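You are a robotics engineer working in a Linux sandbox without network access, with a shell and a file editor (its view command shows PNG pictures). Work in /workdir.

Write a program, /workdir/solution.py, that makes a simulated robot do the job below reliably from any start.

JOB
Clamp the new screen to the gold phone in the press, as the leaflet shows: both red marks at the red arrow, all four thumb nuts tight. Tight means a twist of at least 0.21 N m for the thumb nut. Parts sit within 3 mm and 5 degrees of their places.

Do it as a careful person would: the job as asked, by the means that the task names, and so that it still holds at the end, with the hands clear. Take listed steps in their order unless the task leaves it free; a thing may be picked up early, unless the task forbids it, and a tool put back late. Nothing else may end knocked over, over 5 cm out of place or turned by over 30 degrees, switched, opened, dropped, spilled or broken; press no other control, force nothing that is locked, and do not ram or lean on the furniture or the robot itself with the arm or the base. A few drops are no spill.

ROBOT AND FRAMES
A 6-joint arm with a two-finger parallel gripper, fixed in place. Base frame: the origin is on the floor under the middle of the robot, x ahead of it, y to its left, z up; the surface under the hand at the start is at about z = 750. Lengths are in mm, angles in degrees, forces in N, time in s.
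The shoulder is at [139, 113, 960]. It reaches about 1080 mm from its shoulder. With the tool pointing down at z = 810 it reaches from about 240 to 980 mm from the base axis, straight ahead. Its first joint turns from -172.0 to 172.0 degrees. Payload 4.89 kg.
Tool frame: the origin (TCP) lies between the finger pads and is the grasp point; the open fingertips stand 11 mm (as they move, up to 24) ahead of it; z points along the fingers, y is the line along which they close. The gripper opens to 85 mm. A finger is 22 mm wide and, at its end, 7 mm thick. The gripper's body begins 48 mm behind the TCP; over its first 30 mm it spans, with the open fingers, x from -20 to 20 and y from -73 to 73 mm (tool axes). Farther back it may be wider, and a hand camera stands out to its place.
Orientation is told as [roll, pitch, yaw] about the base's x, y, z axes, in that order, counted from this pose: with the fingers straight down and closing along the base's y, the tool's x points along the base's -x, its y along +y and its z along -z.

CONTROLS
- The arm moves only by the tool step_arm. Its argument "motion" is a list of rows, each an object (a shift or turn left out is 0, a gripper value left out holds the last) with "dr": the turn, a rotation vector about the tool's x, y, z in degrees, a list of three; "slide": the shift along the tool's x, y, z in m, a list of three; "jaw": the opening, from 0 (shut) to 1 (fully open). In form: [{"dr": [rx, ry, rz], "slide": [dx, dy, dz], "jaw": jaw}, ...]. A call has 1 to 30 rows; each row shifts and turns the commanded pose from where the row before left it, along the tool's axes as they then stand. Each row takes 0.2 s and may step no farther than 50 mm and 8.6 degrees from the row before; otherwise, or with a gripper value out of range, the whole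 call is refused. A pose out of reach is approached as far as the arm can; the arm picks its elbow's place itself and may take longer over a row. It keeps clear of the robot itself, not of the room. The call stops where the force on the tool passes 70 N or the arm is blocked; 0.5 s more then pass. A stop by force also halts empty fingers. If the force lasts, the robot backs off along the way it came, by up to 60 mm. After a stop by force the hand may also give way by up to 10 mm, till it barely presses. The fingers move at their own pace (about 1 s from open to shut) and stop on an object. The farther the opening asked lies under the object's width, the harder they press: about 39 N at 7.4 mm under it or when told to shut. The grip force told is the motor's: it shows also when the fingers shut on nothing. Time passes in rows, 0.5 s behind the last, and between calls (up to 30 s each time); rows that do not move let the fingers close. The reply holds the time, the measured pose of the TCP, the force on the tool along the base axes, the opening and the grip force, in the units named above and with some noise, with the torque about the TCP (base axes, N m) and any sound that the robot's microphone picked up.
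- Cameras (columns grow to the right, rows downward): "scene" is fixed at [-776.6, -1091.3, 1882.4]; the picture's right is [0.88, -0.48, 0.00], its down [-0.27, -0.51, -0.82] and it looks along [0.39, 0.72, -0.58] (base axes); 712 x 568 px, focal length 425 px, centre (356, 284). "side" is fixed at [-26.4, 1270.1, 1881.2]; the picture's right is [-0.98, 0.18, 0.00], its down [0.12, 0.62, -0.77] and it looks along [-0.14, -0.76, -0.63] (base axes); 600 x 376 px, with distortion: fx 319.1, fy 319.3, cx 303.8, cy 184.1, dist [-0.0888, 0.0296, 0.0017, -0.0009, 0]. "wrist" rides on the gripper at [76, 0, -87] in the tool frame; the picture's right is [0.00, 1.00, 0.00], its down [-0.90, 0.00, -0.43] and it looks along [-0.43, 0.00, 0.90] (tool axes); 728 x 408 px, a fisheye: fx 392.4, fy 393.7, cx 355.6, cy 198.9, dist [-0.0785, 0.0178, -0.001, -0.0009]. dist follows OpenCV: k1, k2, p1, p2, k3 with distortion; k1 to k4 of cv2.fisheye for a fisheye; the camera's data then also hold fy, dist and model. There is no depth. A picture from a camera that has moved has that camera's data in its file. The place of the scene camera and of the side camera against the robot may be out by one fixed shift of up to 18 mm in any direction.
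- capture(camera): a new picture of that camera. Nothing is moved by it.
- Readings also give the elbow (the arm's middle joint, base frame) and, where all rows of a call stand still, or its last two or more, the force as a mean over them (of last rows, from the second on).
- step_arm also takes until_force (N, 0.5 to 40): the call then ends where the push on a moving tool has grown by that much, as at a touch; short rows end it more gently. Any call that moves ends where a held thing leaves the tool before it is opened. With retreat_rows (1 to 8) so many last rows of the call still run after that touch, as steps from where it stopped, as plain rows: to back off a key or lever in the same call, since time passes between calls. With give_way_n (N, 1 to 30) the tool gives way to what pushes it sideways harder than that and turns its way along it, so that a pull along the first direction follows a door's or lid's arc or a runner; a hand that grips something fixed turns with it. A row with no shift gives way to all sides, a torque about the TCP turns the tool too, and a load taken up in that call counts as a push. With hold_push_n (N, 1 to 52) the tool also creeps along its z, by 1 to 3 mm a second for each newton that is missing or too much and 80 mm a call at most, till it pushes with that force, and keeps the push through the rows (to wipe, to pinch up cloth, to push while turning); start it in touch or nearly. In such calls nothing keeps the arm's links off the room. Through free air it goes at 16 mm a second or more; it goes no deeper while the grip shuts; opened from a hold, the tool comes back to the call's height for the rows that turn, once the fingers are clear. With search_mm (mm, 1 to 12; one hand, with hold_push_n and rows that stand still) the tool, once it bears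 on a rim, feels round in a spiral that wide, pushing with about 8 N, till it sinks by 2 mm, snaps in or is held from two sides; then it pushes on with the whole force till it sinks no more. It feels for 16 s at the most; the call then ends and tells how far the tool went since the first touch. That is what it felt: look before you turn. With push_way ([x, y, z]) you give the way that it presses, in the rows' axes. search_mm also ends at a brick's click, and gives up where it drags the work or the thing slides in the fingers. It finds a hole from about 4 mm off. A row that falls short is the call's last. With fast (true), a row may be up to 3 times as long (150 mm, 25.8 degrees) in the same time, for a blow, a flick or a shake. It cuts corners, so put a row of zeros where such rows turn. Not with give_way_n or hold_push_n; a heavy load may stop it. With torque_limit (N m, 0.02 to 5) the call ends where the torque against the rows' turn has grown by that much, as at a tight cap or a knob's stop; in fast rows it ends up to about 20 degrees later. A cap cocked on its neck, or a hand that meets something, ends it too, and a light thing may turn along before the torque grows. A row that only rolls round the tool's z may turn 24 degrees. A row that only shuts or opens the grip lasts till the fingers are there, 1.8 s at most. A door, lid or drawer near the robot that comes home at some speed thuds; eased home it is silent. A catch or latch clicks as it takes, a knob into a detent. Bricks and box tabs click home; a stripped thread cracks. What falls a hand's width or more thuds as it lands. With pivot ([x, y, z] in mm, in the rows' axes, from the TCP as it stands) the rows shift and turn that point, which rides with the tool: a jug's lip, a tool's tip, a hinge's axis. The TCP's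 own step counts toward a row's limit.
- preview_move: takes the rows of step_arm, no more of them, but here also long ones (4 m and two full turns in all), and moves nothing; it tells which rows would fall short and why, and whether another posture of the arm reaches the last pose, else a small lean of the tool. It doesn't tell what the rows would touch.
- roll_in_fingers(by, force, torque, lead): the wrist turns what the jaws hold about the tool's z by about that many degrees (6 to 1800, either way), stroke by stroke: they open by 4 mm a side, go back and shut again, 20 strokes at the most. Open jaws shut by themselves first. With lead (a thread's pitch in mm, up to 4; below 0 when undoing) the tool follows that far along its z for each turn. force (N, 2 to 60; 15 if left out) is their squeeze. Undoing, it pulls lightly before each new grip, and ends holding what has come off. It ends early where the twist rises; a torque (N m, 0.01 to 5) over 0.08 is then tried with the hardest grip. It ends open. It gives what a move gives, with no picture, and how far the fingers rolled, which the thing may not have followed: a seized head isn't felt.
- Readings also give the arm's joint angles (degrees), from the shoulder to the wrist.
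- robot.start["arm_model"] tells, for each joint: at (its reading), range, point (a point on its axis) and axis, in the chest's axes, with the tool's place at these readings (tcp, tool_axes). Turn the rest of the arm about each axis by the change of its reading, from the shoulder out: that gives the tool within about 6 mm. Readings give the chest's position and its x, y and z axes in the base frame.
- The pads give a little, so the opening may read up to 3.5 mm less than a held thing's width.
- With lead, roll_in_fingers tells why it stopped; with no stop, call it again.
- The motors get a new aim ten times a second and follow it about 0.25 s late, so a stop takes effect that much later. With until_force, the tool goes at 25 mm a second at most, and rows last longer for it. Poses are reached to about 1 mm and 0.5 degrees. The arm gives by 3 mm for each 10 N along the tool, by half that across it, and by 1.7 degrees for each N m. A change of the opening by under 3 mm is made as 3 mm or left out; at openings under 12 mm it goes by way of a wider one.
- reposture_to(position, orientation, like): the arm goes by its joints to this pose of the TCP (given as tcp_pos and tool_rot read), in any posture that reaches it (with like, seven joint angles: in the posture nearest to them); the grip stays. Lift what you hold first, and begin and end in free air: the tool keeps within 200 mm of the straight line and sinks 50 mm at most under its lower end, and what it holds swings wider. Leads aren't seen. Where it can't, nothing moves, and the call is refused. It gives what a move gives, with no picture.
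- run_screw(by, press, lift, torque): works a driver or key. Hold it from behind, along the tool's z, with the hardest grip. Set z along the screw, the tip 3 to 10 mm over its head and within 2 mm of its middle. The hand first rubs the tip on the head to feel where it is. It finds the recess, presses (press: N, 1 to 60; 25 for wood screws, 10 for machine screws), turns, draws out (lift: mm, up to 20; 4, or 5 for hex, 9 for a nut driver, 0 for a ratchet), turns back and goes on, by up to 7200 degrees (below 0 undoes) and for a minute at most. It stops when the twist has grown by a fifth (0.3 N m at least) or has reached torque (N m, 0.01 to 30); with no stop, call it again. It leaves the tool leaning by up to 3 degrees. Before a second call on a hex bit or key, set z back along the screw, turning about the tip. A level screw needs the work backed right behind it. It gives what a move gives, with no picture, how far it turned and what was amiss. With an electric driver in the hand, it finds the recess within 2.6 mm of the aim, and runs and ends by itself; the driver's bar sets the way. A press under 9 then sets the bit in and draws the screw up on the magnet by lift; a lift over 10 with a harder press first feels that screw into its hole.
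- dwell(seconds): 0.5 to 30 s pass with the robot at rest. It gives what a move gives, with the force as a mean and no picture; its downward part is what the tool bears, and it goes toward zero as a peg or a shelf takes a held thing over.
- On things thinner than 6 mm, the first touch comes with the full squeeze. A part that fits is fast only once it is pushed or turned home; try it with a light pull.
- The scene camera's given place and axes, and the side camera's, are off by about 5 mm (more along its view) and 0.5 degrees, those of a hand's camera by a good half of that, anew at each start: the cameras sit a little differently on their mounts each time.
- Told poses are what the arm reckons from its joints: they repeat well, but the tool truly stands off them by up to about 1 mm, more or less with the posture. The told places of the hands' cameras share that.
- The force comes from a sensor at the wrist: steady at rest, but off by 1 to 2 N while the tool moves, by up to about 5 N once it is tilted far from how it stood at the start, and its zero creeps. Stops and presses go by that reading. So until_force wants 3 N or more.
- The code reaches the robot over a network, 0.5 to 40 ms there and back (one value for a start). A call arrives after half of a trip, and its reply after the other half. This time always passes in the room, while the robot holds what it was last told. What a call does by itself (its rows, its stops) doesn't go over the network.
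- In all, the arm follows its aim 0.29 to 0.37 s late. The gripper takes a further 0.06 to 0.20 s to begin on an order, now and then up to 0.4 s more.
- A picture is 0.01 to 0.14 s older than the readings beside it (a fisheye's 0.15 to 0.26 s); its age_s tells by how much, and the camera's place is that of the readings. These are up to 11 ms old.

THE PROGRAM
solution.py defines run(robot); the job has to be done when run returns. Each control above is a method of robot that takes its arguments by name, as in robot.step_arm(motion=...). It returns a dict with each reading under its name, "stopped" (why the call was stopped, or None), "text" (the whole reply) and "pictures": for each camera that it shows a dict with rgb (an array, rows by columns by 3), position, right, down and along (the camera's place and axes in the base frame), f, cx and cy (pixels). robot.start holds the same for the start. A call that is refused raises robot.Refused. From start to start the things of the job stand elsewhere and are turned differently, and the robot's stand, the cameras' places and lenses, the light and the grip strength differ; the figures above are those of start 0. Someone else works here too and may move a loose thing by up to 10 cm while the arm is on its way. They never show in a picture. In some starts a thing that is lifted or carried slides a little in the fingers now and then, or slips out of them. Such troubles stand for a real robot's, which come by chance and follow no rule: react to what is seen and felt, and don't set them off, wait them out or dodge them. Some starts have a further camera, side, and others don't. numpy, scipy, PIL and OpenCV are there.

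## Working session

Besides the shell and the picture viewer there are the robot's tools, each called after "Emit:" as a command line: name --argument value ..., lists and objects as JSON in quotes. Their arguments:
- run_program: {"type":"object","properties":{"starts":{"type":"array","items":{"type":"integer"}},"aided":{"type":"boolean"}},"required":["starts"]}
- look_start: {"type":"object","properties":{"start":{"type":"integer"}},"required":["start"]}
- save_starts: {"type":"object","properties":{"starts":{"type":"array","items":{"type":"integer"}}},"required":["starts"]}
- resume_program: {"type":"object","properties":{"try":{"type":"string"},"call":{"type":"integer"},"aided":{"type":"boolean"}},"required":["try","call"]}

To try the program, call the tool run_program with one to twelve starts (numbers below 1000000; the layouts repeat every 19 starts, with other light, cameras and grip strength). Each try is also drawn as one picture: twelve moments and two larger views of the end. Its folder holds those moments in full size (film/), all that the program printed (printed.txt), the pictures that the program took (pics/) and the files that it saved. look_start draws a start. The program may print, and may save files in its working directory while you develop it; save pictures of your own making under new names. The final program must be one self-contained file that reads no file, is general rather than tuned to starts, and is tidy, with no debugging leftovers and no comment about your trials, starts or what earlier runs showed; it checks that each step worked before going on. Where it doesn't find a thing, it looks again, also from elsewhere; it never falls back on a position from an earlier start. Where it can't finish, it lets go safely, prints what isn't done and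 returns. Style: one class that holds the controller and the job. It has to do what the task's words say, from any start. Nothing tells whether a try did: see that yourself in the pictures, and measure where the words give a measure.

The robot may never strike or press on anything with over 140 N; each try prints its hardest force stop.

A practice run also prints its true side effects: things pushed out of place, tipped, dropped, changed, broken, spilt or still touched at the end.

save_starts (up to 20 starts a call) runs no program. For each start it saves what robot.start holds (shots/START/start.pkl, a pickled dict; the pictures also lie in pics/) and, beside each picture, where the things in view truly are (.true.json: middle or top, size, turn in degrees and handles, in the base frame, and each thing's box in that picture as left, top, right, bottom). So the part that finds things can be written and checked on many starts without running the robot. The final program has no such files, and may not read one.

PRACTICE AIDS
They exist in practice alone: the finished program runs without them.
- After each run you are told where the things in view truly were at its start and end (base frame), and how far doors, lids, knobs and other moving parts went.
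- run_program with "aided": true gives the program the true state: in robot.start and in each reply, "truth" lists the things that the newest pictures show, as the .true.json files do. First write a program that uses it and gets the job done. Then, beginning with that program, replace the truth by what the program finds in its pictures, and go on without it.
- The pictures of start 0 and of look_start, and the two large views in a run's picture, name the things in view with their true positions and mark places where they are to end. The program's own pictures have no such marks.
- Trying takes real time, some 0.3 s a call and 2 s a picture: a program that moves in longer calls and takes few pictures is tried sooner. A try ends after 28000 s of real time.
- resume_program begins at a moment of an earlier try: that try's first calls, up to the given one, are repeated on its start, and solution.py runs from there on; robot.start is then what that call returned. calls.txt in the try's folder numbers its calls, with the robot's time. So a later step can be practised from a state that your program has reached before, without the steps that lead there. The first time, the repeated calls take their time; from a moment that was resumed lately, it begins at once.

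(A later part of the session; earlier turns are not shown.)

```bash
cd /workdir && ls runs | tail -8 && wc -l src/*.py && cat src/b_job.py
```

```text
024_start2
025_start2
026_start2
027_start2
028_start1
028_start11
028_start16
028_start18
  358 src/a_vision.py
  755 src/b_job.py
  581 src/b_job_v1.py
   83 src/c_dev.py
 1777 total


def track(part, expected, view):
    """The pose of a part that lies level and within a few mm of where it is expected, or None."""
    pose, score = climb(part, expected, [view], 3, (0, 1, 5) if part.period else (0, 1))
    fit = refine(part, pose, [view], (3, 3, 0.4, 0.2, 0.2, 2 * bool(part.period)))
    return fit.pose if fit.support > 0.5 and fit.seen > 0.3 and score > 0.35 * fit.seen else None


def locate(part, guess, views, level, radius):
    """The pose of a resting part within a radius of a guess, from close views; None if it isn't there."""
    found = [climb(part, guess, views[-1:], 3, (0, 1, 5) if part.period else (0, 1))]
    for rest in part.rests if radius else ():
        found += detect(part, views[-1], level + rest, guess[:3, 3], radius + part.spot[0])
    found.sort(key=lambda item: -item[1] if part.period else apart(item[0], guess) // 12 - item[1])
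    for pose in [pose for pose, score in found if score > 0.4][:5]:
        if part.period:
            pose, score = climb(part, pose, views, 3, (0, 1, 2, 5))
            fit = refine(part, pose, views, (4, 4, 4, 2, 2, 3))
        else:
            stereo = len(views) > 1
            pose, score = max((climb(part, start, views, 3, (0, 1, 2, 3, 4) if stereo else (0, 1, 3, 4))
                               for start in (flat(pose[:3, 3]), pose)), key=lambda item: item[1])
            fit = refine(part, pose, views, (4, 4, 4 * stereo, 15, 15, 0))
        if score > (0.5 if part.period else 0.7) and fit.support > 0.6:
            return fit.pose
    return None


def calibrate(views, level):
    """The camera's mounting error and the pose of the press, from views of it from many sides."""
    seen = []
    for view in views:
        for pose, score in detect(PRESS, view, level)[:1]:
            fit = refine(PRESS, pose, [view], (8, 8, 8, 1.5, 1.5, 3))
            if score > 0.4 and fit.support > 0.6:
                seen.append((view, fit.pose))
    if len(seen) < 4:
        return None

    def residuals(x):
        mount, press = frame(x[:3], x[3:6]), flat(x[6:9], x[9])
        errors = [between(press, view.told @ mount @ between(view.pose, pose)) for view, pose in seen]
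        return np.concatenate([x[:3] / 4, x[3:6] / 0.6,
                               *[np.r_[e[:3, 3] / 0.5, turn_of(e) / (0.5, 0.5, 0.2)] for e in errors]])

    last = seen[-1][1]
    x = least_squares(residuals, np.r_[np.zeros(6), last[:3, 3], bearing(last[:, 0])], loss='soft_l1').x
    fit = refine(PRESS, flat(x[6:9], x[9]), [view for view, _ in seen], (3, 3, 3, 0, 0, 1), frame(x[:3], x[3:6]))
    return fit if fit.support > 0.6 else None


def depth_points(view, neighbours):
    """Points in space for those pixels of a view that match both of its neighbours at one depth."""
    def mean(image):
        return cv2.blur(image, (7, 7))

    def grey(source, pixels):
        image = np.nan_to_num(sample(source.log, pixels).mean(-1))
        return image, mean(image), np.sqrt(np.maximum(mean(image * image) - mean(image) ** 2, 1e-6))

    def likeness(other, points):
        image, average, spread = grey(other, project(other, points))
        return (mean(own * image) - own_average * average) / (own_spread * spread)

    rows, columns = view.log.shape[:2]
    pixels = np.stack(np.meshgrid(np.arange(0, columns, 2.0), np.arange(0, rows, 2.0)), -1)
    lines, (own, own_average, own_spread) = rays(view, pixels), grey(view, pixels)
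    depths = 1 / np.linspace(1 / 1100, 1 / 190, 70)
    scores = np.array([np.min([likeness(other, view.pose[:3, 3] + depth * lines) for other in neighbours], 0)
                       for depth in depths])
    best = scores.argmax(0)
    rival = np.where(abs(np.arange(len(depths))[:, None, None] - best) > 3, scores, -1).max(0)
    sure = (scores.max(0) > np.maximum(0.8, rival + 0.15)) & (own_spread > 0.03) & (mean(np.float32(own == 0)) == 0)
    return (view.pose[:3, 3] + depths[best][..., None] * lines)[sure]


def tall_things(views, level):
    """Points on whatever stands tall on the bench, from a row of views."""
    clouds = [depth_points(view, (left, right)) for left, view, right in zip(views, views[1:], views[2:])]
    clouds = [points[points[:, 2] > level + 35] for points in clouds]
    cloud = np.vstack(clouds)
    counts = np.array([cKDTree(points).query_ball_point(cloud, 10, return_length=True) for points in clouds])
    return 6 * np.unique((cloud[((counts >= 3).sum(0) >= 2) & (counts.sum(0) >= 20)] / 6).round(), axis=0)


def clutter(part, pose, view, yaws):
    """For each yaw of the hand, how many edges the view shows where the fingers come down beside a ring."""
    view = variant(view, rgb=view.rgb.copy(), log=view.log.copy())
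    hide(view, pose, box(part, 2))
    slope = np.hypot(*np.gradient(view.log, axis=(0, 1))).max(-1)
    span = np.linspace(part.width / 2 + 3, part.opening / 2 + 11, 12)
    prints = [(x, side * y, 3) for x in np.linspace(-14, 14, 20) for y in span for side in (-1, 1)]
    edges = sample(slope, project(view, transform(frame(pose[:3, 3], np.outer(yaws, UP)), prints)))
    return np.nan_to_num(np.clip(10 * edges - 0.3, 0, 1), nan=0.08).mean(1)


def box(part, margin):
    x, y, z = part.size
    return list(product((-x / 2 - margin, x / 2 + margin), (-y / 2 - margin, y / 2 + margin), (0, z)))


# ----------------------------------------------------------------------------------------- the arm

BENCH = 750.0  # roughly; the true level is measured on the press
CRUISE = 108.0  # height of the TCP over the bench at which hand and load clear the studs
SNUG, ENOUGH, TIGHT = 0.12, 0.26, 0.34  # N m; the last two leave a margin over the 0.21 that is asked for
FREE_STROKES = 11  # half turns that leave a nut just clear of its buffer
NUT_FREE = 38.0  # opening at which the fingers turn freely round a nut
DOWN = frame(turn=(0, 180, 0))
CAMERA = np.array([76.36, 0.0, -85.79])
WRIST_BACK, WRIST_ASIDE, WRIST_LINK, ARM_LENGTH, ROLL_LIMIT = 242.0, 134.0, 100.0, 810.0, 173.0
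HAND = np.array(  # spheres that fill the hand: x, y, z in the tool frame, and the radius
    [(0, side * y, z, radius) for side in (-1, 1)
     for y, z, radius in ((24, 10, 12), (28, -10, 15), (36, -30, 20), (48, -58, 24), (45, -80, 24), (22, -65, 24))]
    + [(0, 0, z, 45) for z in range(-100, -270, -30)] + [(76, 0, -92, 28), (50, 0, -105, 28)], float)

PRESS_BULK = np.array(  # points on the loaded press: the rims of its base and plate, the handle, the nuts
    [(x, y, z) for x, y in BASE.outline[:46, :2] for z in (10, 39)] + [(x, 0, 55) for x in range(-24, 25, 6)]
    + [(*stud + 11 * heading(angle)[:2], z) for stud in STUDS for angle in range(0, 360, 45) for z in (50, 65)])


def hand(place, yaw, pitch=0.0):
    """Tool pose with the fingers down; a pitch below 0 points them away from the camera's side."""
    return flat(place, yaw) @ frame(turn=(0, pitch, 0)) @ DOWN


def yaw_and_lean(tool):
    axis = np.cross(-UP, tool[:3, 2])
    lean = axis / (length(axis) + 1e-12) * tilt(tool)
    return bearing(-(frame(turn=-lean) @ tool)[:3, 0]), lean


def backed(tool, height):
    """The tool pose drawn back along the fingers till it is at least at this height."""
    return tool @ frame((0, 0, min(0.0, (height - tool[2, 3]) / tool[2, 2])))


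def centred(grip, part):
    """A part's pose in the tool frame once the fingers have squared it up between them."""
    y = np.array([0, np.sign(grip[1, 1]) if part.period else 1, 0])
    z = grip[:3, 2] * (1, 0, 1)
    pose = frame(grip[:3, 3] * (1, 0, 1))
    pose[:3, :3] = np.column_stack([np.cross(y, z) / length(z), y, z / length(z)])
    return pose


def rolls(angle, step=24.0):
    count = int(np.ceil(abs(angle) / step))
    return [{'dr': [0, 0, angle / count]}] * count


class ScreenPress:
    """Drives the arm by the wrist camera and builds up the press as the leaflet shows."""

    def __init__(self, robot):
        self.robot = robot
        self.bias = np.zeros(3)  # of the TCP's readings against those of the camera
        self.note(robot.start)
        self.aim = self.tool  # the commanded pose, from which the robot counts its rows
        self.shoulder = np.add(robot.start['chest position'], robot.start['arm_model']['point'][0])
        self.mount, self.level = np.eye(4), BENCH
        self.obstacles = cKDTree(np.zeros((1, 3)))
        self.views, self.homes = [], {}  # pictures of the bench; where the flat parts lay
        self.press = None
        self.marker = (PRESS, np.eye(4))  # what the press is followed by, and its pose in the press
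        self.phone_place = np.eye(4)
        self.studs = np.c_[STUDS, np.full(4, STUD_HEIGHT)]  # their tops, in the press
        self.part = self.grip = None  # what the fingers hold, and its pose in the tool frame

    # --------------------------------------------------------------------------------- controller

    def note(self, reply):
        self.reply, self.gap = reply, reply['finger_gap']
        turn = Rotation.from_euler('xyz', reply['tool_rot'], degrees=True).as_rotvec(degrees=True)
        self.tool = frame(reply['tcp_pos'] - self.bias, turn) @ DOWN

    def swing(self, tool):
        """The first joint's angle for a tool pose, and how far the arm has to stretch for it."""
        wrist = tool[:3, 3] - WRIST_BACK * tool[:3, 2] - self.shoulder
        angle = bearing(wrist) - np.degrees(np.arcsin(min(1.0, WRIST_ASIDE / length(wrist[:2]))))
        link = np.cross(tool[:3, 2], heading(angle + 90))
        return angle, length(wrist - WRIST_ASIDE * heading(angle + 90) - WRIST_LINK * link / length(link))

    def roll(self, tool):
        """The last joint's angle for a tool pose."""
        return wrap(self.swing(tool)[0] - yaw_and_lean(tool)[0])

    def upright(self, place, roll=0.0):
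        """Tool pose straight down with the last joint at this angle."""
        return hand(place, self.swing(hand(place, 0))[0] - roll)

    def path(self, start, goal, step):
        """Poses along a straight line, turning the way round that the last joint allows."""
        (yaw, lean), (_, goal_lean) = yaw_and_lean(start), yaw_and_lean(goal)
        roll = np.clip(self.roll(goal), -ROLL_LIMIT, ROLL_LIMIT)
        turn = self.swing(goal)[0] - self.swing(start)[0] - roll + self.roll(start)
        shift = goal[:3, 3] - start[:3, 3]
        count = int(max(length(shift) / step, (abs(turn) + length(goal_lean - lean)) / 8)) + 1
        share = np.linspace(0, 1, count + 1)[:, None]
        return (frame(start[:3, 3] + share * shift, lean + share * (goal_lean - lean))
                @ frame(turn=(yaw + share * turn) * UP) @ DOWN)

    def step(self, rows, **stops):
        """Run rows and keep track of the commanded pose; False if the tool was stopped or fell short."""
        self.note(self.robot.step_arm(motion=rows, **stops))
        for row in rows:
            self.aim = self.aim @ frame(np.multiply(row.get('slide', (0, 0, 0)), 1000), row.get('dr', (0, 0, 0)))
        error = between(self.aim, self.tool)
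        arrived = not self.reply['stopped'] and length(error[:3, 3]) < 4 and length(turn_of(error)) < 3
        self.aim = self.aim @ frame(error[:3, 3] / 2, turn_of(error) / 2) if arrived else self.tool
        return arrived

    def move(self, goal, step=40, **stops):
        """Go straight to a tool pose; False if the tool didn't get there."""
        poses = self.path(self.aim, goal, step)
        rows = [{'dr': turn_of(row).tolist(), 'slide': (row[:3, 3] / 1000).tolist()}
                for row in between(poses[:-1], poses[1:])]
        return all(self.step(rows[first:first + 30], **stops) for first in range(0, len(rows), 30))

    def feel(self, goal, step=5):
        """Go gently toward a tool pose; False if something was touched on the way."""
        return self.move(goal, step, until_force=4)

    def clearance(self, tools, obstacles=None):
        """The least distance between the hand, at any of these poses, and the obstacles."""
        return float(((obstacles or self.obstacles).query(transform(tools, HAND[:, :3]))[0] - HAND[:, 3]).min())

    def obstacles_with(self, points):
        return cKDTree(np.vstack([self.obstacles.data, points]))

    def travel(self, goal):
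        """Go to a tool pose by the lowest way that is clear of the tall things."""
        def room(route):
            return min(20.0, self.clearance(self.path(route[0], route[1], 20)))

        heights = self.level + CRUISE + np.arange(0, 200, 45)
        for pose in max(([backed(self.aim, height), backed(goal, height), goal] for height in heights), key=room):
            step = between(self.aim, pose)
            if (length(step[:3, 3]) > 1.5 or length(turn_of(step)) > 1) and not self.move(pose):
                return False
        return True

    def rise(self, height=CRUISE):
        self.travel(backed(self.aim, self.level + height))

    def jaw(self, opening):
        self.note(self.robot.step_arm(motion=[{'jaw': opening / 85}]))

    def look(self):
        self.note(self.robot.dwell(seconds=0.5))
        view = make_view(self.robot.capture(camera='wrist')['pictures']['wrist'], self.mount)
        self.bias = self.bias + 0.2 * (transform(self.tool, [CAMERA])[0] - view.told[:3, 3])
        hide_fingers(view, self.tool, self.gap)
        return view

    def look_from(self, place, yaw, pitch):
        self.travel(hand(place, yaw, pitch) @ frame(-CAMERA))
        return self.look()

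    def look_over(self, angle, radius, pitch):
        """A view from high over the bench, at a bearing and distance from the arm's axis."""
        place = self.shoulder + radius * heading(angle)
        return self.look_from((*place[:2], self.level + 375), angle, pitch)

    # ------------------------------------------------------------------------------ finding things

    def bearing_of(self, pose):
        return bearing(pose[:3, 3] - self.shoulder)

    def find_press(self):
        """Search the bench for the press, beginning where the scene camera suggests the work is."""
        scene = make_view(self.robot.start['pictures']['scene'], np.eye(4))
        hints = detect(PLATE, scene, self.level, self.shoulder, 950)
        first = self.bearing_of(hints[0][0] if hints else self.tool)
        for (radius, pitch), offset in product(((400, 0), (560, -12), (380, 15)), (0, 35, -35, 70, -70, 105, -105)):
            if abs(first + offset) < 130:
                for pose, score in detect(PRESS, self.look_over(first + offset, radius, pitch), self.level)[:1]:
                    if score > 0.5:
                        return pose
        raise RuntimeError('the press was not found')

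    def survey(self):
        """Picture the work place, set the camera right on the press and map what stands tall."""
        for _ in range(3):
            self.rise(295)
            self.jaw(0)
            press = self.find_press()
< truncated lines 303-436 >
...)
            if apart(grasp, self.tool) < 8 and length(turn_of(between(grasp, self.tool))) < 11:
                return pose, view, grasp
        return None

    def approach_ring(self, part, pose, view):
        """Measure a ring from beside its grasp and from over it, till both agree: pose, view and grasp."""
        for _ in range(5):
            planned, grasp = pose, self.ring_grasp(part, pose, view)
            if grasp is None:
                break
            self.travel(max((grasp @ frame((0, side, -105)) for side in (-65, 65)),
                            key=lambda tool: min(40, self.clearance(tool)) - self.swing(tool)[1] / 100))
            view = self.look()
            found = locate(part, planned, [view], self.level, 150)
            if found is None:
                break
            pose = flat(found[:3, 3])
            if apart(pose, planned) > 15:
                continue
            self.travel(moved(grasp, (pose - planned)[:3, 3] * (1, 1, 0)) @ frame((0, 0, -70)))
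            found = locate(part, found, [view, self.look()], self.level, 0)
            if found is not None:
                if not self.may_lie(found):
                    break
                pose = found if tilt(found) > 9 else flat(found[:3, 3])
                if tilt(between(planned, found)) < 9.5:
                    return pose, view, moved(grasp, (pose - planned)[:3, 3])
        return None

    def holding(self):
        return -4 - 4 * self.part.soft < self.gap - self.part.width < 2.5 and self.reply['grasp_force'] > 2

    def check_grip(self, view):
        """Measure how the part sits in the fingers and blank it out of the view; False if it isn't seen there."""
        part, known = self.part, self.tool @ self.grip
        shape = variant(part, outline=part.outline * np.r_[1, self.gap / part.width if part.soft else 1, np.ones(7)])
        pose, _ = climb(shape, known, [view], 3, (0, 2, 4) if part.period else (0,))
        fit = refine(shape, pose, [view], (4, 0.5, 3, 0.3, 4, 0.5) if part.period else (3, 0.3, 0.5, 0, 1, 0))
        before, after = contrast(shape, np.array([known, fit.pose]), [view], 1.0)
        if fit.support > 0.85 or (fit.support > 0.4 and after > before + 0.08):
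            self.grip = between(self.tool, fit.pose)
        hide(view, self.tool @ self.grip, box(part, 1))
        return self.holding() and max(before, after) > 0.1

    def take(self, part, pose, grasp):
        """Close the fingers on a part and lift it; False if that fails."""
        self.move(grasp @ frame((0, 0, -55)))
        if not self.feel(grasp):
            if between(self.tool, grasp)[2, 3] > 4:
                self.obstacles = self.obstacles_with(transform(self.tool, [(0, -24, 24), (0, 24, 24)]))
                self.rise()
                return False
            self.move(self.aim @ frame((0, 0, fingertip(part.opening) - fingertip(part.width) - 1.5)))
        self.jaw(part.squeeze)
        self.part, self.grip = part, centred(between(self.tool, pose), part)
        if self.holding():
            self.move(self.aim @ frame((0, 0, -12)), 6)
            self.rise()
            self.check_grip(self.look())
        if not self.holding():
            self.let_go()
        return self.part is not None

    def fetch(self, part, hints):
        """Find a part, at the hinted places first, and take it up."""
        approach = self.approach_flat if part.period else self.approach_ring
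        for guess, view in islice(chain(hints, self.search(part)), 14):
            pose = guess
            for _ in range(3):
                self.jaw(part.opening)
                found = approach(part, pose, view)
                if found is None:
                    break
                pose, view, grasp = found
                if part.period and not self.in_press(pose):
                    self.homes[part.name] = pose
                if self.take(part, pose, grasp):
                    self.forget(part, pose)
                    return
            self.forget(part, guess)
        raise RuntimeError(f'no {part.name} could be found and taken up')

    def let_go(self):
        self.jaw(self.part.width + 11)
        self.part = self.grip = None
        self.rise(CRUISE + 12)

    def tool_for(self, place):
        """The tool pose that brings the held part to a place, by its easiest turn."""
        turns = np.arange(0, 360, self.part.period or 360)
        return min((place @ flat((0, 0, 0), turn) @ np.linalg.inv(self.grip) for turn in turns),
                   key=lambda tool: abs(self.roll(tool)))

    def height_over(self, place):
        return (self.tool @ self.grip)[2, 3] - place[2, 3]

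    def set_down(self, place):
        """Lower the held part into its place in the press; False if it is caught on the way."""
        part = self.part
        above = moved(place, (part.hover + self.level - place[2, 3]) * UP)
        self.travel(self.tool_for(above))
        for _ in range(3):
            if not self.check_grip(self.look()):
                return False
            if apart(self.tool_for(above), self.tool) < 1.5:
                break
            self.move(self.tool_for(above))
        self.feel(self.tool_for(moved(place, -5 * UP)), 3)
        for _ in range(3 if part.hover > STUD_HEIGHT else 0):
            if self.holding() and self.height_over(place) > part.play:
                self.step([{'slide': [0, 0, 0]}] * 3, hold_push_n=6, search_mm=4)
                self.log('search')
                self.aim = self.tool
        return self.height_over(place) < part.play

    def put_aside(self):
        """Set the held part down where it lay, a ring upright where the plate lay; that place and a view."""
        place = self.homes.get(self.part.name, self.homes.get(PLATE.name))
        if not self.part.period:
            place = flat(place[:3, 3], self.bearing_of(place))
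        self.travel(self.tool_for(moved(place, 25 * UP)))
        self.feel(self.tool_for(moved(place, -6 * UP)))
        self.let_go()
        return place, self.look()

    # ------------------------------------------------------------------------------------- the job

    def lay(self):
        """Carry the held flat part to the press; True once it is down in its place, or lost."""
        part = self.part
        for _ in range(4):
            over = backed(self.tool_for(self.place_of(part)), self.level + CRUISE + 10)
            aside = 65 + 0.8 * part.size[1]
            self.travel(min((over @ frame((0, side, 0)) for side in (-aside, aside)),
                            key=lambda tool: abs(length(tool[:2, 3] - self.shoulder[:2]) - 450)))
            view = self.look()
            if not self.check_grip(view):
                break
            if not self.follow_press(view):
                self.find_press_again()
            elif self.set_down(self.place_of(part)) or not self.holding():
                return True
        return not self.holding()

    def fit_flat(self, part):
        """Put a flat part into the press; returns its pose in the press."""
        hints = []
        for _ in range(5):
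            self.fetch(part, hints)
            if not self.lay():
                hints = [self.put_aside()]
                continue
            self.let_go()
            view = self.look()
            if part is not PLATE:
                self.marker = (BASE, np.eye(4))
                self.follow_press(view, 0)
            place = self.place_of(part)
            pose = track(part, place, view)
            if pose is not None and apart(pose, place) < 2.2 and abs(bearing(between(place, pose)[:, 0])) < 2.5:
                return flat(between(self.press, pose)[:3, 3], bearing(between(self.press, pose)[:, 0]))
            hints = [(place, view)]
        raise RuntimeError(f'the {part.name} is not in its place')

    def find_stud(self, stud):
        """Look at a stud from above and bring its place up to date."""
        for _ in range(3):
            self.travel(self.over_stud(stud))
            view = self.look()
            self.check_grip(view)
            if not self.follow_press(view):
                self.find_press_again()
            elif apart(self.over_stud(stud), self.tool) < 10:
                expected = frame(self.stud_top(stud))
                for shape in STUD_TOPS:
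                    fit = refine(shape, expected, [view], (2, 2, 0, 0, 0, 0))
                    if fit.support > 0.65 and contrast(shape, fit.pose[None], [view], 0.6)[0] > 0.45:
                        self.studs[stud, :2] = between(self.press, fit.pose)[:2, 3]
                        break
                return

    def thread(self, stud):
        """Carry the held ring to a stud; True once it is down on it, or lost."""
        for _ in range(3):
            self.find_stud(stud)
            place = flat((*self.stud_top(stud)[:2], self.level + self.part.seat), yaw_and_lean(self.aim)[0])
            if not self.holding() or self.set_down(place) or not self.holding():
                return True
        return False

    def ring_on(self, part, stud):
        """The pose of the buffer or nut on a stud, seen from two sides; None if there is none."""
        for _ in range(3):
            over, views = self.over_stud(stud), []
            for tool in (over @ frame((55, 0, 0)), over):
                self.travel(tool)
                views.append(self.look())
            if not self.follow_press(views[-1]):
                self.find_press_again()
            if apart(over, self.over_stud(stud)) < 15:
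                break
        wall = variant(part, outline=part.outline[:-10])
        poses = frame([(*self.stud_top(stud)[:2], self.level + part.seat + rise) for rise in range(-14, 24, 2)])
        pose, score = climb(wall, poses[contrast(wall, poses, views, 2).argmax()], views, 2, (0, 1, 2))
        fit = refine(wall, pose, views, (2, 2, 2, 0, 0, 0))
        return fit.pose if score > 0.5 and fit.support > 0.5 else None

    def fit_ring(self, part, stud):
        """Put a buffer or a nut on a stud; returns its pose there."""
        hints = []
        for _ in range(8):
            if not self.part:
                self.fetch(part, hints)
            if tilt(self.grip) > 6 or abs(self.grip[0, 3]) > 4 or not self.thread(stud):
                hints = [self.put_aside()]
                continue
            self.let_go()
            hints, pose = [], self.ring_on(part, stud)
            if pose is not None:
                if pose[2, 3] < self.level + part.seat + 4:
                    return pose
                self.jaw(part.opening)
                grasp = self.upright(pose[:3, 3] + (part.tips + fingertip(part.width)) * UP)
                self.travel(backed(grasp, self.level + CRUISE + 25))
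                self.take(part, pose, grasp)
        raise RuntimeError(f'{part.name} {stud + 1} is not on its stud')

    def nut_on(self, stud):
        pose = self.ring_on(NUT, stud)
        if pose is None:
            raise RuntimeError(f'thumb nut {stud + 1} is no longer seen on its stud')
        return pose

    def nut_grasp(self, nut):
        return self.upright(nut[:3, 3] + (NUT.tips - 1 + fingertip(NUT.width)) * UP, -90)

    def straddle(self, nut):
        """Lower the open fingers round a nut on its stud; False if they meet something."""
        self.jaw(NUT_FREE)
        self.travel(backed(self.nut_grasp(nut), self.level + CRUISE + 6))
        return self.feel(self.nut_grasp(nut))

    def spin(self, nut, strokes):
        """Give a loose nut so many half turns; False if it comes to bear before that."""
        free = True
        for stroke in range(strokes if self.straddle(nut) else 0):
            if stroke:
                self.step(rolls(-180))
                self.move(self.nut_grasp(moved(nut, -stroke * PITCH / 2 * UP)))
            self.jaw(NUT.squeeze)
            free = self.step(rolls(180), torque_limit=SNUG)
            self.log('stroke')
            self.jaw(NUT_FREE)
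            if not free:
                break
        self.rise(CRUISE + 6)
        return free

    def run_down(self, stud, nut):
        """Spin a nut down till it stands just clear of its buffer."""
        strokes = FREE_STROKES
        for _ in range(5):
            self.spin(nut, strokes)
            nut = self.nut_on(stud)
            strokes = round(FREE_STROKES + 2 * (nut[2, 3] - self.level - NUT.seat) / PITCH)
            if strokes < 3:
                return
            strokes = min(strokes, FREE_STROKES) - 1
        raise RuntimeError(f'thumb nut {stud + 1} does not run down its stud')

    def ease(self, stud, torque, most):
        """Turn a nut by small steps till it bears a twist; the highest twist, and how far it gave under load."""
        twist = peak = gave = turned = 0
        if self.straddle(self.nut_on(stud)):
            zero = self.robot.dwell(seconds=0.5)['ft_torque'][2]
            self.jaw(0 if torque > SNUG else NUT.squeeze)
            self.log('grip')
            while peak < torque and turned < most and not (peak > ENOUGH and twist < peak - 0.08):
                angle = 2.5 if twist > SNUG else 5
                turned, gave = turned + angle, gave + angle * (twist > SNUG)
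                if not self.step(rolls(angle)):
                    break
                twist = self.reply['ft_torque'][2] - zero
                peak = max(peak, twist)
                self.log('nudge')
            self.jaw(NUT_FREE)
        self.rise(CRUISE + 6)
        return peak, gave

    def tighten(self):
        """Draw the nuts down evenly and crosswise, round by round, till none of them gives any more."""
        loose = range(4)
        for _ in range(10):
            loose = [stud for stud in loose if self.ease(stud, SNUG, 90)[0] < SNUG]
        for again in range(6):
            results = [self.ease(stud, TIGHT, 180) for stud in range(4)]
            if again and all(peak > ENOUGH and gave < 12 for peak, gave in results):
                return
        raise RuntimeError('the thumb nuts are not all tight')

    def log(self, tag):
        pass

    def build(self):
        self.survey()
        phone = self.fit_flat(PHONE)
        self.phone_place = moved(phone, -phone[2, 3] * UP)
        self.fit_flat(SCREEN)
        self.fit_flat(PAD)
        self.marker = (PLATE_RIM, self.fit_flat(PLATE))
        for stud in range(4):
            self.fit_ring(BUFFER, stud)
        for stud in range(4):
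            self.run_down(stud, self.fit_ring(NUT, stud))
        self.tighten()

    def withdraw(self):
        """Set down whatever is still held and take the open hand well clear."""
        if self.part and self.holding():
            self.put_aside()
        self.jaw(max(self.gap, NUT_FREE))
        self.rise(200)

    def run(self):
        for task in (self.build, self.withdraw):
            try:
                task()
            except (RuntimeError, self.robot.Refused) as trouble:
                print(f'Not done: {trouble}.')


def run(robot):
    ScreenPress(robot).run()
```

```bash
cd /workdir && cat src/a_vision.py
```

```text
"""Clamp the new screen to the gold phone in the screen press.

Lengths are in mm, angles in degrees. A pose is a 4 x 4 matrix. The frame of a part lies in the
middle of its underside, with z up and x toward its red mark.
"""
from itertools import chain, islice, product
from types import SimpleNamespace

import cv2
import numpy as np
from scipy.optimize import least_squares
from scipy.spatial import cKDTree
from scipy.spatial.transform import Rotation

UP = np.array([0.0, 0.0, 1.0])


# ---------------------------------------------------------------------------------------- geometry

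def frame(place=(0, 0, 0), turn=(0, 0, 0)):
    """Pose (or stack of poses) from a place and a rotation vector."""
    place, turn = np.broadcast_arrays(np.asarray(place, float), np.asarray(turn, float))
    pose = np.zeros(place.shape[:-1] + (4, 4))
    pose[..., :3, :3] = Rotation.from_rotvec(np.radians(turn)).as_matrix()
    pose[..., :3, 3] = place
    pose[..., 3, 3] = 1
    return pose


def flat(place, yaw=0.0):
    return frame(place, (0, 0, yaw))


def moved(pose, shift):
    return frame(shift) @ pose


def transform(pose, points):
    return np.asarray(points, float) @ np.swapaxes(pose[..., :3, :3], -1, -2) + pose[..., None, :3, 3]


def turn_of(pose):
    return np.degrees(Rotation.from_matrix(pose[:3, :3]).as_rotvec())


def between(start, end):
    """The pose end as seen from the pose start."""
    return np.linalg.solve(start, end)


def wrap(angle, period=360.0):
    return (angle + period / 2) % period - period / 2


def bearing(vector):
    return np.degrees(np.arctan2(vector[1], vector[0]))


def heading(angle):
    return np.array([np.cos(np.radians(angle)), np.sin(np.radians(angle)), 0.0])


def tilt(pose):
    return np.degrees(np.arccos(min(1.0, abs(pose[2, 2]))))


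def length(vector):
    return float(np.linalg.norm(vector))


def apart(pose, other):
    """The level distance between two poses."""
    return length(pose[:2, 3] - other[:2, 3])


# ------------------------------------------------------------------------------------- part models
# An outline has one row for each point on an edge: x, y, the outward normal, the heights of the
# wall's foot and top, and the weights of red, green and blue that are higher inside than outside.

RED, GREEN, BLUE = (1, -0.5, -0.5), (-0.5, 1, -0.5), (-0.8, 0, 0.8)
ORANGE, YELLOW = (0.8, 0, -0.8), (0.5, 0.5, -1)
DARK, LIGHT = (-1 / 3,) * 3, (1 / 3,) * 3


def edge(points, normals, heights, tone):
    return np.array([(*p, *n, *heights, *tone) for p, n in zip(points, normals)], float)


def polygon(corners, margins, counts, heights, tone):
    corners = np.array(corners, float)
    points, normals = [], []
    for i, (a, b) in enumerate(zip(corners, np.roll(corners, -1, 0))):
        along, margin = (b - a) / length(b - a), margins[i % len(margins)]
        points += list(np.linspace(a + margin * along, b - margin * along, counts[i % len(counts)]))
        normals += [(along[1], -along[0])] * counts[i % len(counts)]
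    return edge(points, normals, heights, tone)


def rectangle(x, size, margins, counts, heights, tone):
    corners = np.array([(-1, -1), (1, -1), (1, 1), (-1, 1)]) * size / 2 + (x, 0)
    return polygon(corners, margins, counts, heights, tone)


def circle(middle, diameter, count, heights, tone, hole=False):
    normals = np.array([heading(a)[:2] for a in np.arange(count) * 360 / count])
    return edge(normals * diameter / 2 + middle, -normals if hole else normals, heights, tone)


def model(name, outlines, **figures):
    return SimpleNamespace(name=name, outline=np.vstack(outlines), **figures)


def variant(record, **changes):
    return SimpleNamespace(**{**vars(record), **changes})


STUDS = np.array([(72, 41), (-72, -41), (72, -41), (-72, 41)], float)  # in crosswise order
STUD_HEIGHT, PITCH = 61.0, 1.25

BASE = model('press', [
    rectangle(0, (180, 110), (4,), (14, 9), (0, 10.6), DARK),
    polygon([(70.3, -13.6), (88.1, 0), (70.3, 13.6)], (5,), (5,), (10.7, 10.7), RED)],
    size=(180, 110, 10.6), spot=(76.5, 10.7, 18), tone=RED, period=360, grain=3, rests=(0,))
PRESS = variant(BASE, outline=np.vstack([
    rectangle(0, (122, 58), (28, 18), (12, 5), (15.4, 15.4), GREEN), BASE.outline]))
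STUD_TOPS = [model('stud', [circle((0, 0), 6.3, 16, (0, 0), tone)], size=(8, 8, 0), period=0)
             for tone in (LIGHT, DARK)]  # they mirror the lamp or the hand

PHONE = model('phone', [
    rectangle(-6, (70, 44), (3,), (10, 6), (7.1, 7.1), DARK),
    rectangle(0, (115, 50.4), (8,), (14, 6), (7.1, 7.1), BLUE),
    rectangle(53, (7, 24), (2.5, 3), (2, 7), (7.1, 7.1), RED)],
    size=(124, 59, 9), spot=(53, 7.1, 14), tone=RED, period=360, grain=3, rests=(16, 0),
    width=59, opening=72, squeeze=54, tips=1.5, soft=False, seat=15.4, hover=32, play=6)
SCREEN = model('screen', [
    rectangle(0, (119.3, 54.3), (8,), (16, 8), (0, 2.6), DARK),
    rectangle(53, (7.5, 24.5), (2.5, 3), (2, 8), (2.6, 2.6), RED),
    circle((-53.5, 0), 7.2, 8, (2.6, 2.6), LIGHT)],
    size=(119.3, 54.3, 2.6), spot=(53, 2.6, 14), tone=RED, period=360, grain=3, rests=(16, 0),
    width=54.3, opening=68, squeeze=51, tips=-0.7, soft=False, seat=22.5, hover=36, play=7)
PAD = model('foam pad', [
    rectangle(0, (123.5, 58.6), (8,), (18, 12), (0, 8), ORANGE)],
    size=(123.5, 58.6, 8), spot=(0, 8, 70), tone=ORANGE, period=180, grain=8, rests=(16, 0),
    width=58.6, opening=72, squeeze=53, tips=1.5, soft=True, seat=25.1, hover=38, play=6)
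PLATE = model('pressure plate', [
    rectangle(0, (172, 106), (4,), (16, 12), (0, 6), BLUE),
    rectangle(0, (52, 18), (5,), (6, 3), (6, 28), np.negative(BLUE)),
    *[circle(stud, 10, 6, (0, 6), BLUE, hole=True) for stud in STUDS]],
    size=(172, 106, 6), spot=(0, 6, 120), tone=BLUE, period=180, grain=12, rests=(0,),
    width=18, opening=40, squeeze=6, tips=9, soft=False, seat=33.1, hover=68, play=3)
PLATE_RIM = variant(PLATE, outline=PLATE.outline[:-24])  # without the holes, which the rings cover
BUFFER = model('buffer', [
    circle((0, 0), 17.7, 32, (0.2, 12), YELLOW),
    circle((0, 0), 8.9, 10, (12, 12), LIGHT, hole=True)],
    size=(18, 18, 12), spot=(0, 8, 19), tone=YELLOW, period=0, grain=3, rests=(3, 39),
    width=17.7, opening=32, squeeze=13, tips=6, soft=True, seat=39.1, hover=68, play=4)
NUT = model('thumb nut', [
    circle((0, 0), 27.4, 36, (2.3, 14), DARK),
    circle((0, 0), 8.35, 10, (14, 14), LIGHT, hole=True)],
    size=(28, 28, 14), spot=(0, 9.5, 30), tone=DARK, period=0, grain=3, rests=(3, 39),
    width=27.4, opening=42, squeeze=22, tips=6, soft=False, seat=58.7, hover=68, play=1.2)


# ------------------------------------------------------------------------------------------ vision

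PINHOLE = (1 / 3, 2 / 15, 17 / 315, 62 / 2835)  # the series of the tangent, as a fisheye's distortion


def fingertip(gap):
    """How far the fingertips stand ahead of the TCP at this opening."""
    return np.interp(gap, (0, 18, 28.5, 40.5, 50.4, 59, 70.5, 85.2),
                     (23.8, 24.1, 23.5, 22.5, 20.8, 19.0, 16.0, 10.7))


def project(view, points):
    local = (points - view.pose[:3, 3]) @ view.pose[:3, :3]
    radius = np.hypot(local[..., 0], local[..., 1]) + 1e-9
    angle = np.minimum(np.arctan2(radius, local[..., 2]), 1.5)
    bent = angle * np.polyval(view.lens, angle * angle)
    return local[..., :2] * (bent / radius)[..., None] * view.focal + view.centre


def rays(view, pixels):
    plane = (np.asarray(pixels, float) - view.centre) / view.focal
    angle = bent = np.linalg.norm(plane, axis=-1, keepdims=True) + 1e-9
    for _ in range(8):
        angle = bent / np.polyval(view.lens, angle * angle)
    return np.concatenate([plane * np.sin(angle) / bent, np.cos(angle)], -1) @ view.pose[:3, :3].T


def sample(image, pixels):
    """Values of an image at a two-dimensional array of pixels; NaN where it shows nothing."""
    return cv2.remap(image, pixels.astype(np.float32), None, cv2.INTER_LINEAR,
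                     borderMode=cv2.BORDER_CONSTANT, borderValue=(np.nan,) * 3)


def hide(view, pose, corners):
    """Blank out a convex body in the view."""
    corners = np.asarray(corners, float)
    points = (corners[:, None] + corners[None]).reshape(-1, 3) / 2
    hull = cv2.convexHull(project(view, transform(pose, points)).round().astype(np.int32))
    covered = cv2.fillConvexPoly(np.zeros(view.rgb.shape[:2], np.uint8), hull, 1) > 0
    view.rgb[covered] = view.log[covered] = np.nan


def make_view(picture, mount):
    """A picture with its camera; mount is the error in the camera's told pose."""
    told = frame(picture['position'])
    axes = np.column_stack([picture['right'], picture['down'], picture['along']])
    told[:3, :3] = Rotation.from_matrix(axes).as_matrix()
    rgb = cv2.GaussianBlur(np.asarray(picture['rgb'], np.float32), (0, 0), 0.7)
    return SimpleNamespace(
        told=told, pose=told @ mount, rgb=rgb, log=np.log(rgb + 10),
        focal=np.array([picture['f'], picture.get('fy', picture['f'])]),
        centre=np.array([picture['cx'], picture['cy']]),
        lens=np.r_[np.asarray(picture['dist'] if picture.get('model') == 'fisheye' else PINHOLE)[3::-1], 1])


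def hide_fingers(view, tool, gap):
    half, tip = gap / 2, fingertip(gap)
    for side in (-1, 1):
        finger = [(half - 1, tip + 1), (half + 9, tip + 1), (half - 1, tip - 45), (half + 17, tip - 32)]
        linkage = [(half, tip - 46), (half + 24, tip - 46), (66, -66), (66, -85), (0, -85), (0, -55)]
        hide(view, tool, [(x, side * y, z) for x in (-12, 12) for y, z in finger])
        hide(view, tool, [(x, side * y, z) for x in (-20, 20) for y, z in linkage])


def silhouette(part, poses, view):
    """The outline's points in the part's frame: each wall's top if it faces away, else its foot."""
    outline = part.outline
    eye = np.einsum('...ji,...j->...i', poses[..., :3, :3], view.pose[:3, 3] - poses[..., :3, 3])
    facing = ((eye[..., None, :2] - outline[:, :2]) * outline[:, 2:4]).sum(-1) > 0
    height = np.where(facing, outline[:, 4], outline[:, 5])[..., None]
    points = np.concatenate([np.broadcast_to(outline[:, :2], facing.shape + (2,)), height], -1)
    return points, np.pad(outline[:, 2:4], ((0, 0), (0, 1)))


def contrast(part, poses, views, probe):
    """For each pose, how well the colours on both sides of the outline fit the part (1 at best)."""
    total = 0
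    for view in views:
        points, normals = silhouette(part, poses, view)
        inner, outer = (sample(view.log, project(view, transform(poses, points + step * normals)))
                        for step in (-probe, probe))
        step = np.nan_to_num(((inner - outer) * part.outline[:, 6:]).sum(-1))
        total = total + np.tanh(step / 0.35).mean(-1)
    return total / len(views)


def climb(part, pose, views, grain, free=(0, 1, 5)):
    """Shift and turn a pose by ever finer steps, along its free axes, toward the best contrast."""
    moves = np.zeros((3 ** len(free), 6))
    moves[:, free] = list(product((0, -1, 1), repeat=len(free)))
    moves[:, 3:] *= 100 / max(part.size[0], 25)
    middle = frame((0, 0, part.size[2] / 2))
    while grain > 0.6:
        for _ in range(3):
            poses = pose @ middle @ frame(moves[:, :3] * grain, moves[:, 3:] * grain) @ np.linalg.inv(middle)
            scores = contrast(part, poses, views, max(grain, 1.5))
            pose = poses[scores.argmax()]
            if scores.argmax() == 0:
                break
        grain /= 2
    return pose, scores.max()


def spots(part, view, level, near=None, radius=650):
    """Places on the bench where a patch of the part's telling colour stands out."""
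    _, height, size = part.spot
    pitch = min(size / 9, 6)
    middle = np.r_[(view.pose[:3, 3] if near is None else near)[:2], level + height]
    steps = np.arange(-radius - size, radius + size, pitch)
    grid = middle + np.stack([*np.meshgrid(steps, steps), np.zeros((len(steps),) * 2)], -1)
    tone = sample(view.log @ np.float32(part.tone), project(view, grid))
    seen = np.isfinite(tone).astype(np.float32)
    core, surround = (cv2.GaussianBlur(np.nan_to_num(tone), (0, 0), width / pitch)
                      / (cv2.GaussianBlur(seen, (0, 0), width / pitch) + 1e-6) for width in (size / 3.5, size / 1.5))
    response = (core - surround) * seen * (np.linalg.norm(grid - middle, axis=-1) < radius)
    peaks = (response > 0.15) & (response >= cv2.dilate(response, np.ones((9, 9), np.uint8)))
    return grid[peaks][np.argsort(-response[peaks])[:20]]


def detect(part, view, level, near=None, radius=650):
    """Level poses of the part that the view suggests, with their scores, the best first."""
    turns = flat((0, 0, 0))[None]
    if part.period:
        turns = frame(turn=np.arange(0, part.period, 3.0)[:, None] * UP)
    found = []
    for spot in spots(part, view, level, near, radius):
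        poses = frame(spot) @ turns @ frame((-part.spot[0], 0, -part.spot[1]))
        pose = poses[contrast(part, poses, [view], part.grain).argmax()]
        poses = pose @ frame([(x, y, 0) for x, y in product(np.arange(-4, 5) * part.grain, repeat=2)])
        pose = poses[contrast(part, poses, [view], part.grain).argmax()]
        found.append(climb(part, pose, [view], part.grain, (0, 1, 5) if part.period else (0, 1)))
    return sorted(found, key=lambda item: -item[1])


def find_edges(part, pose, view, reach):
    """Where the outline's edges lie in the view, looking reach pixels to either side."""
    points, normals = silhouette(part, pose, view)
    pixels = project(view, transform(pose, points))
    along = project(view, transform(pose, points + 0.1 * np.cross(UP, normals))) - pixels
    along /= np.linalg.norm(along, axis=1, keepdims=True) + 1e-12
    across = along[:, ::-1] * (1, -1)
    outward = project(view, transform(pose, points + 0.1 * normals)) - pixels
    across *= np.sign((outward * across).sum(1, keepdims=True))
    steps = np.arange(-reach - 1, reach + 1.1, 0.25)
    line = pixels[:, None] + steps[:, None] * across[:, None]
    colours = np.mean([sample(view.rgb, line + k * along[:, None]) for k in (-1, 0, 1)], 0)
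    profile = (colours * part.outline[:, None, 6:]).sum(-1)
    drop = np.nan_to_num(profile[:, :-8] - profile[:, 8:], nan=-1e3)
    top, rows = drop.argmax(1), np.arange(len(drop))
    before, after = drop[rows, top - 1], drop[rows, np.minimum(top + 1, drop.shape[1] - 1)]
    good = (top > 0) & (top < drop.shape[1] - 1) & (drop[rows, top] > 4) & (np.minimum(before, after) > 0)
    weight = np.maximum(drop - 0.7 * drop[rows, top, None], 0) * (abs(np.arange(drop.shape[1]) - top[:, None]) < 7)
    offset = weight @ steps[4:-4] / (weight.sum(1) + 1e-9)
    visible = np.isfinite(profile[:, len(steps) // 2]).sum()
    return points[good], (pixels + offset[:, None] * across)[good], across[good], visible


def refine(part, pose, views, spread, mount=None):
    """Fit a pose to the edges in the views; spread tells how far each of its six axes may be off.

    With mount, the camera's mounting error is fitted as well. The result holds the pose, the share
    of the outline that is in view and the share of this that lies on edges.
    """
    spread = np.r_[spread, (4, 4, 4, 0.6, 0.6, 0.6), 0.4, np.full(3 * len(views), 0.25)]
    free = spread > 0
    free[6:12], free[13:] = mount is not None, len(views) > 1
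    middle = frame((0, 0, part.size[2] / 2))

    def state(x):
        """The pose, the mount, the blur's shift of the edges and each camera with its own error."""
        values = np.zeros(len(spread))
        values[free] = x * spread[free]
        fitted = None if mount is None else mount @ frame(values[6:9], values[9:12])
        cameras = [variant(v, pose=moved(v.pose if mount is None else v.told @ fitted, shift))
                   for v, shift in zip(views, values[13:].reshape(-1, 3))]
        return pose @ middle @ frame(values[:3], values[3:6]) @ np.linalg.inv(middle), fitted, values[12], cameras

    def misses(x):
        now, _, blur, cameras = state(x)
        return np.concatenate([((project(camera, transform(now, points)) - pixels) * across).sum(1) + blur
                               for camera, (points, pixels, across, _) in zip(cameras, edges)])

    def residuals(x):
        miss = misses(x) / (0.2 * reach)
        return np.r_[np.sign(miss) * np.sqrt(np.log1p(miss * miss)), x]

    x = np.zeros(free.sum())
    for reach in (5, 3, 2):
        now, _, _, cameras = state(x)
        edges = [find_edges(part, now, camera, reach) for camera in cameras]
        x = least_squares(residuals, x, max_nfev=8).x
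    now, fitted, _, _ = state(x)
    visible = sum(item[3] for item in edges)
    return SimpleNamespace(pose=now, mount=fitted, seen=visible / len(part.outline) / len(views),
                           support=(abs(misses(x)) < 0.8).sum() / max(visible, 1))
```

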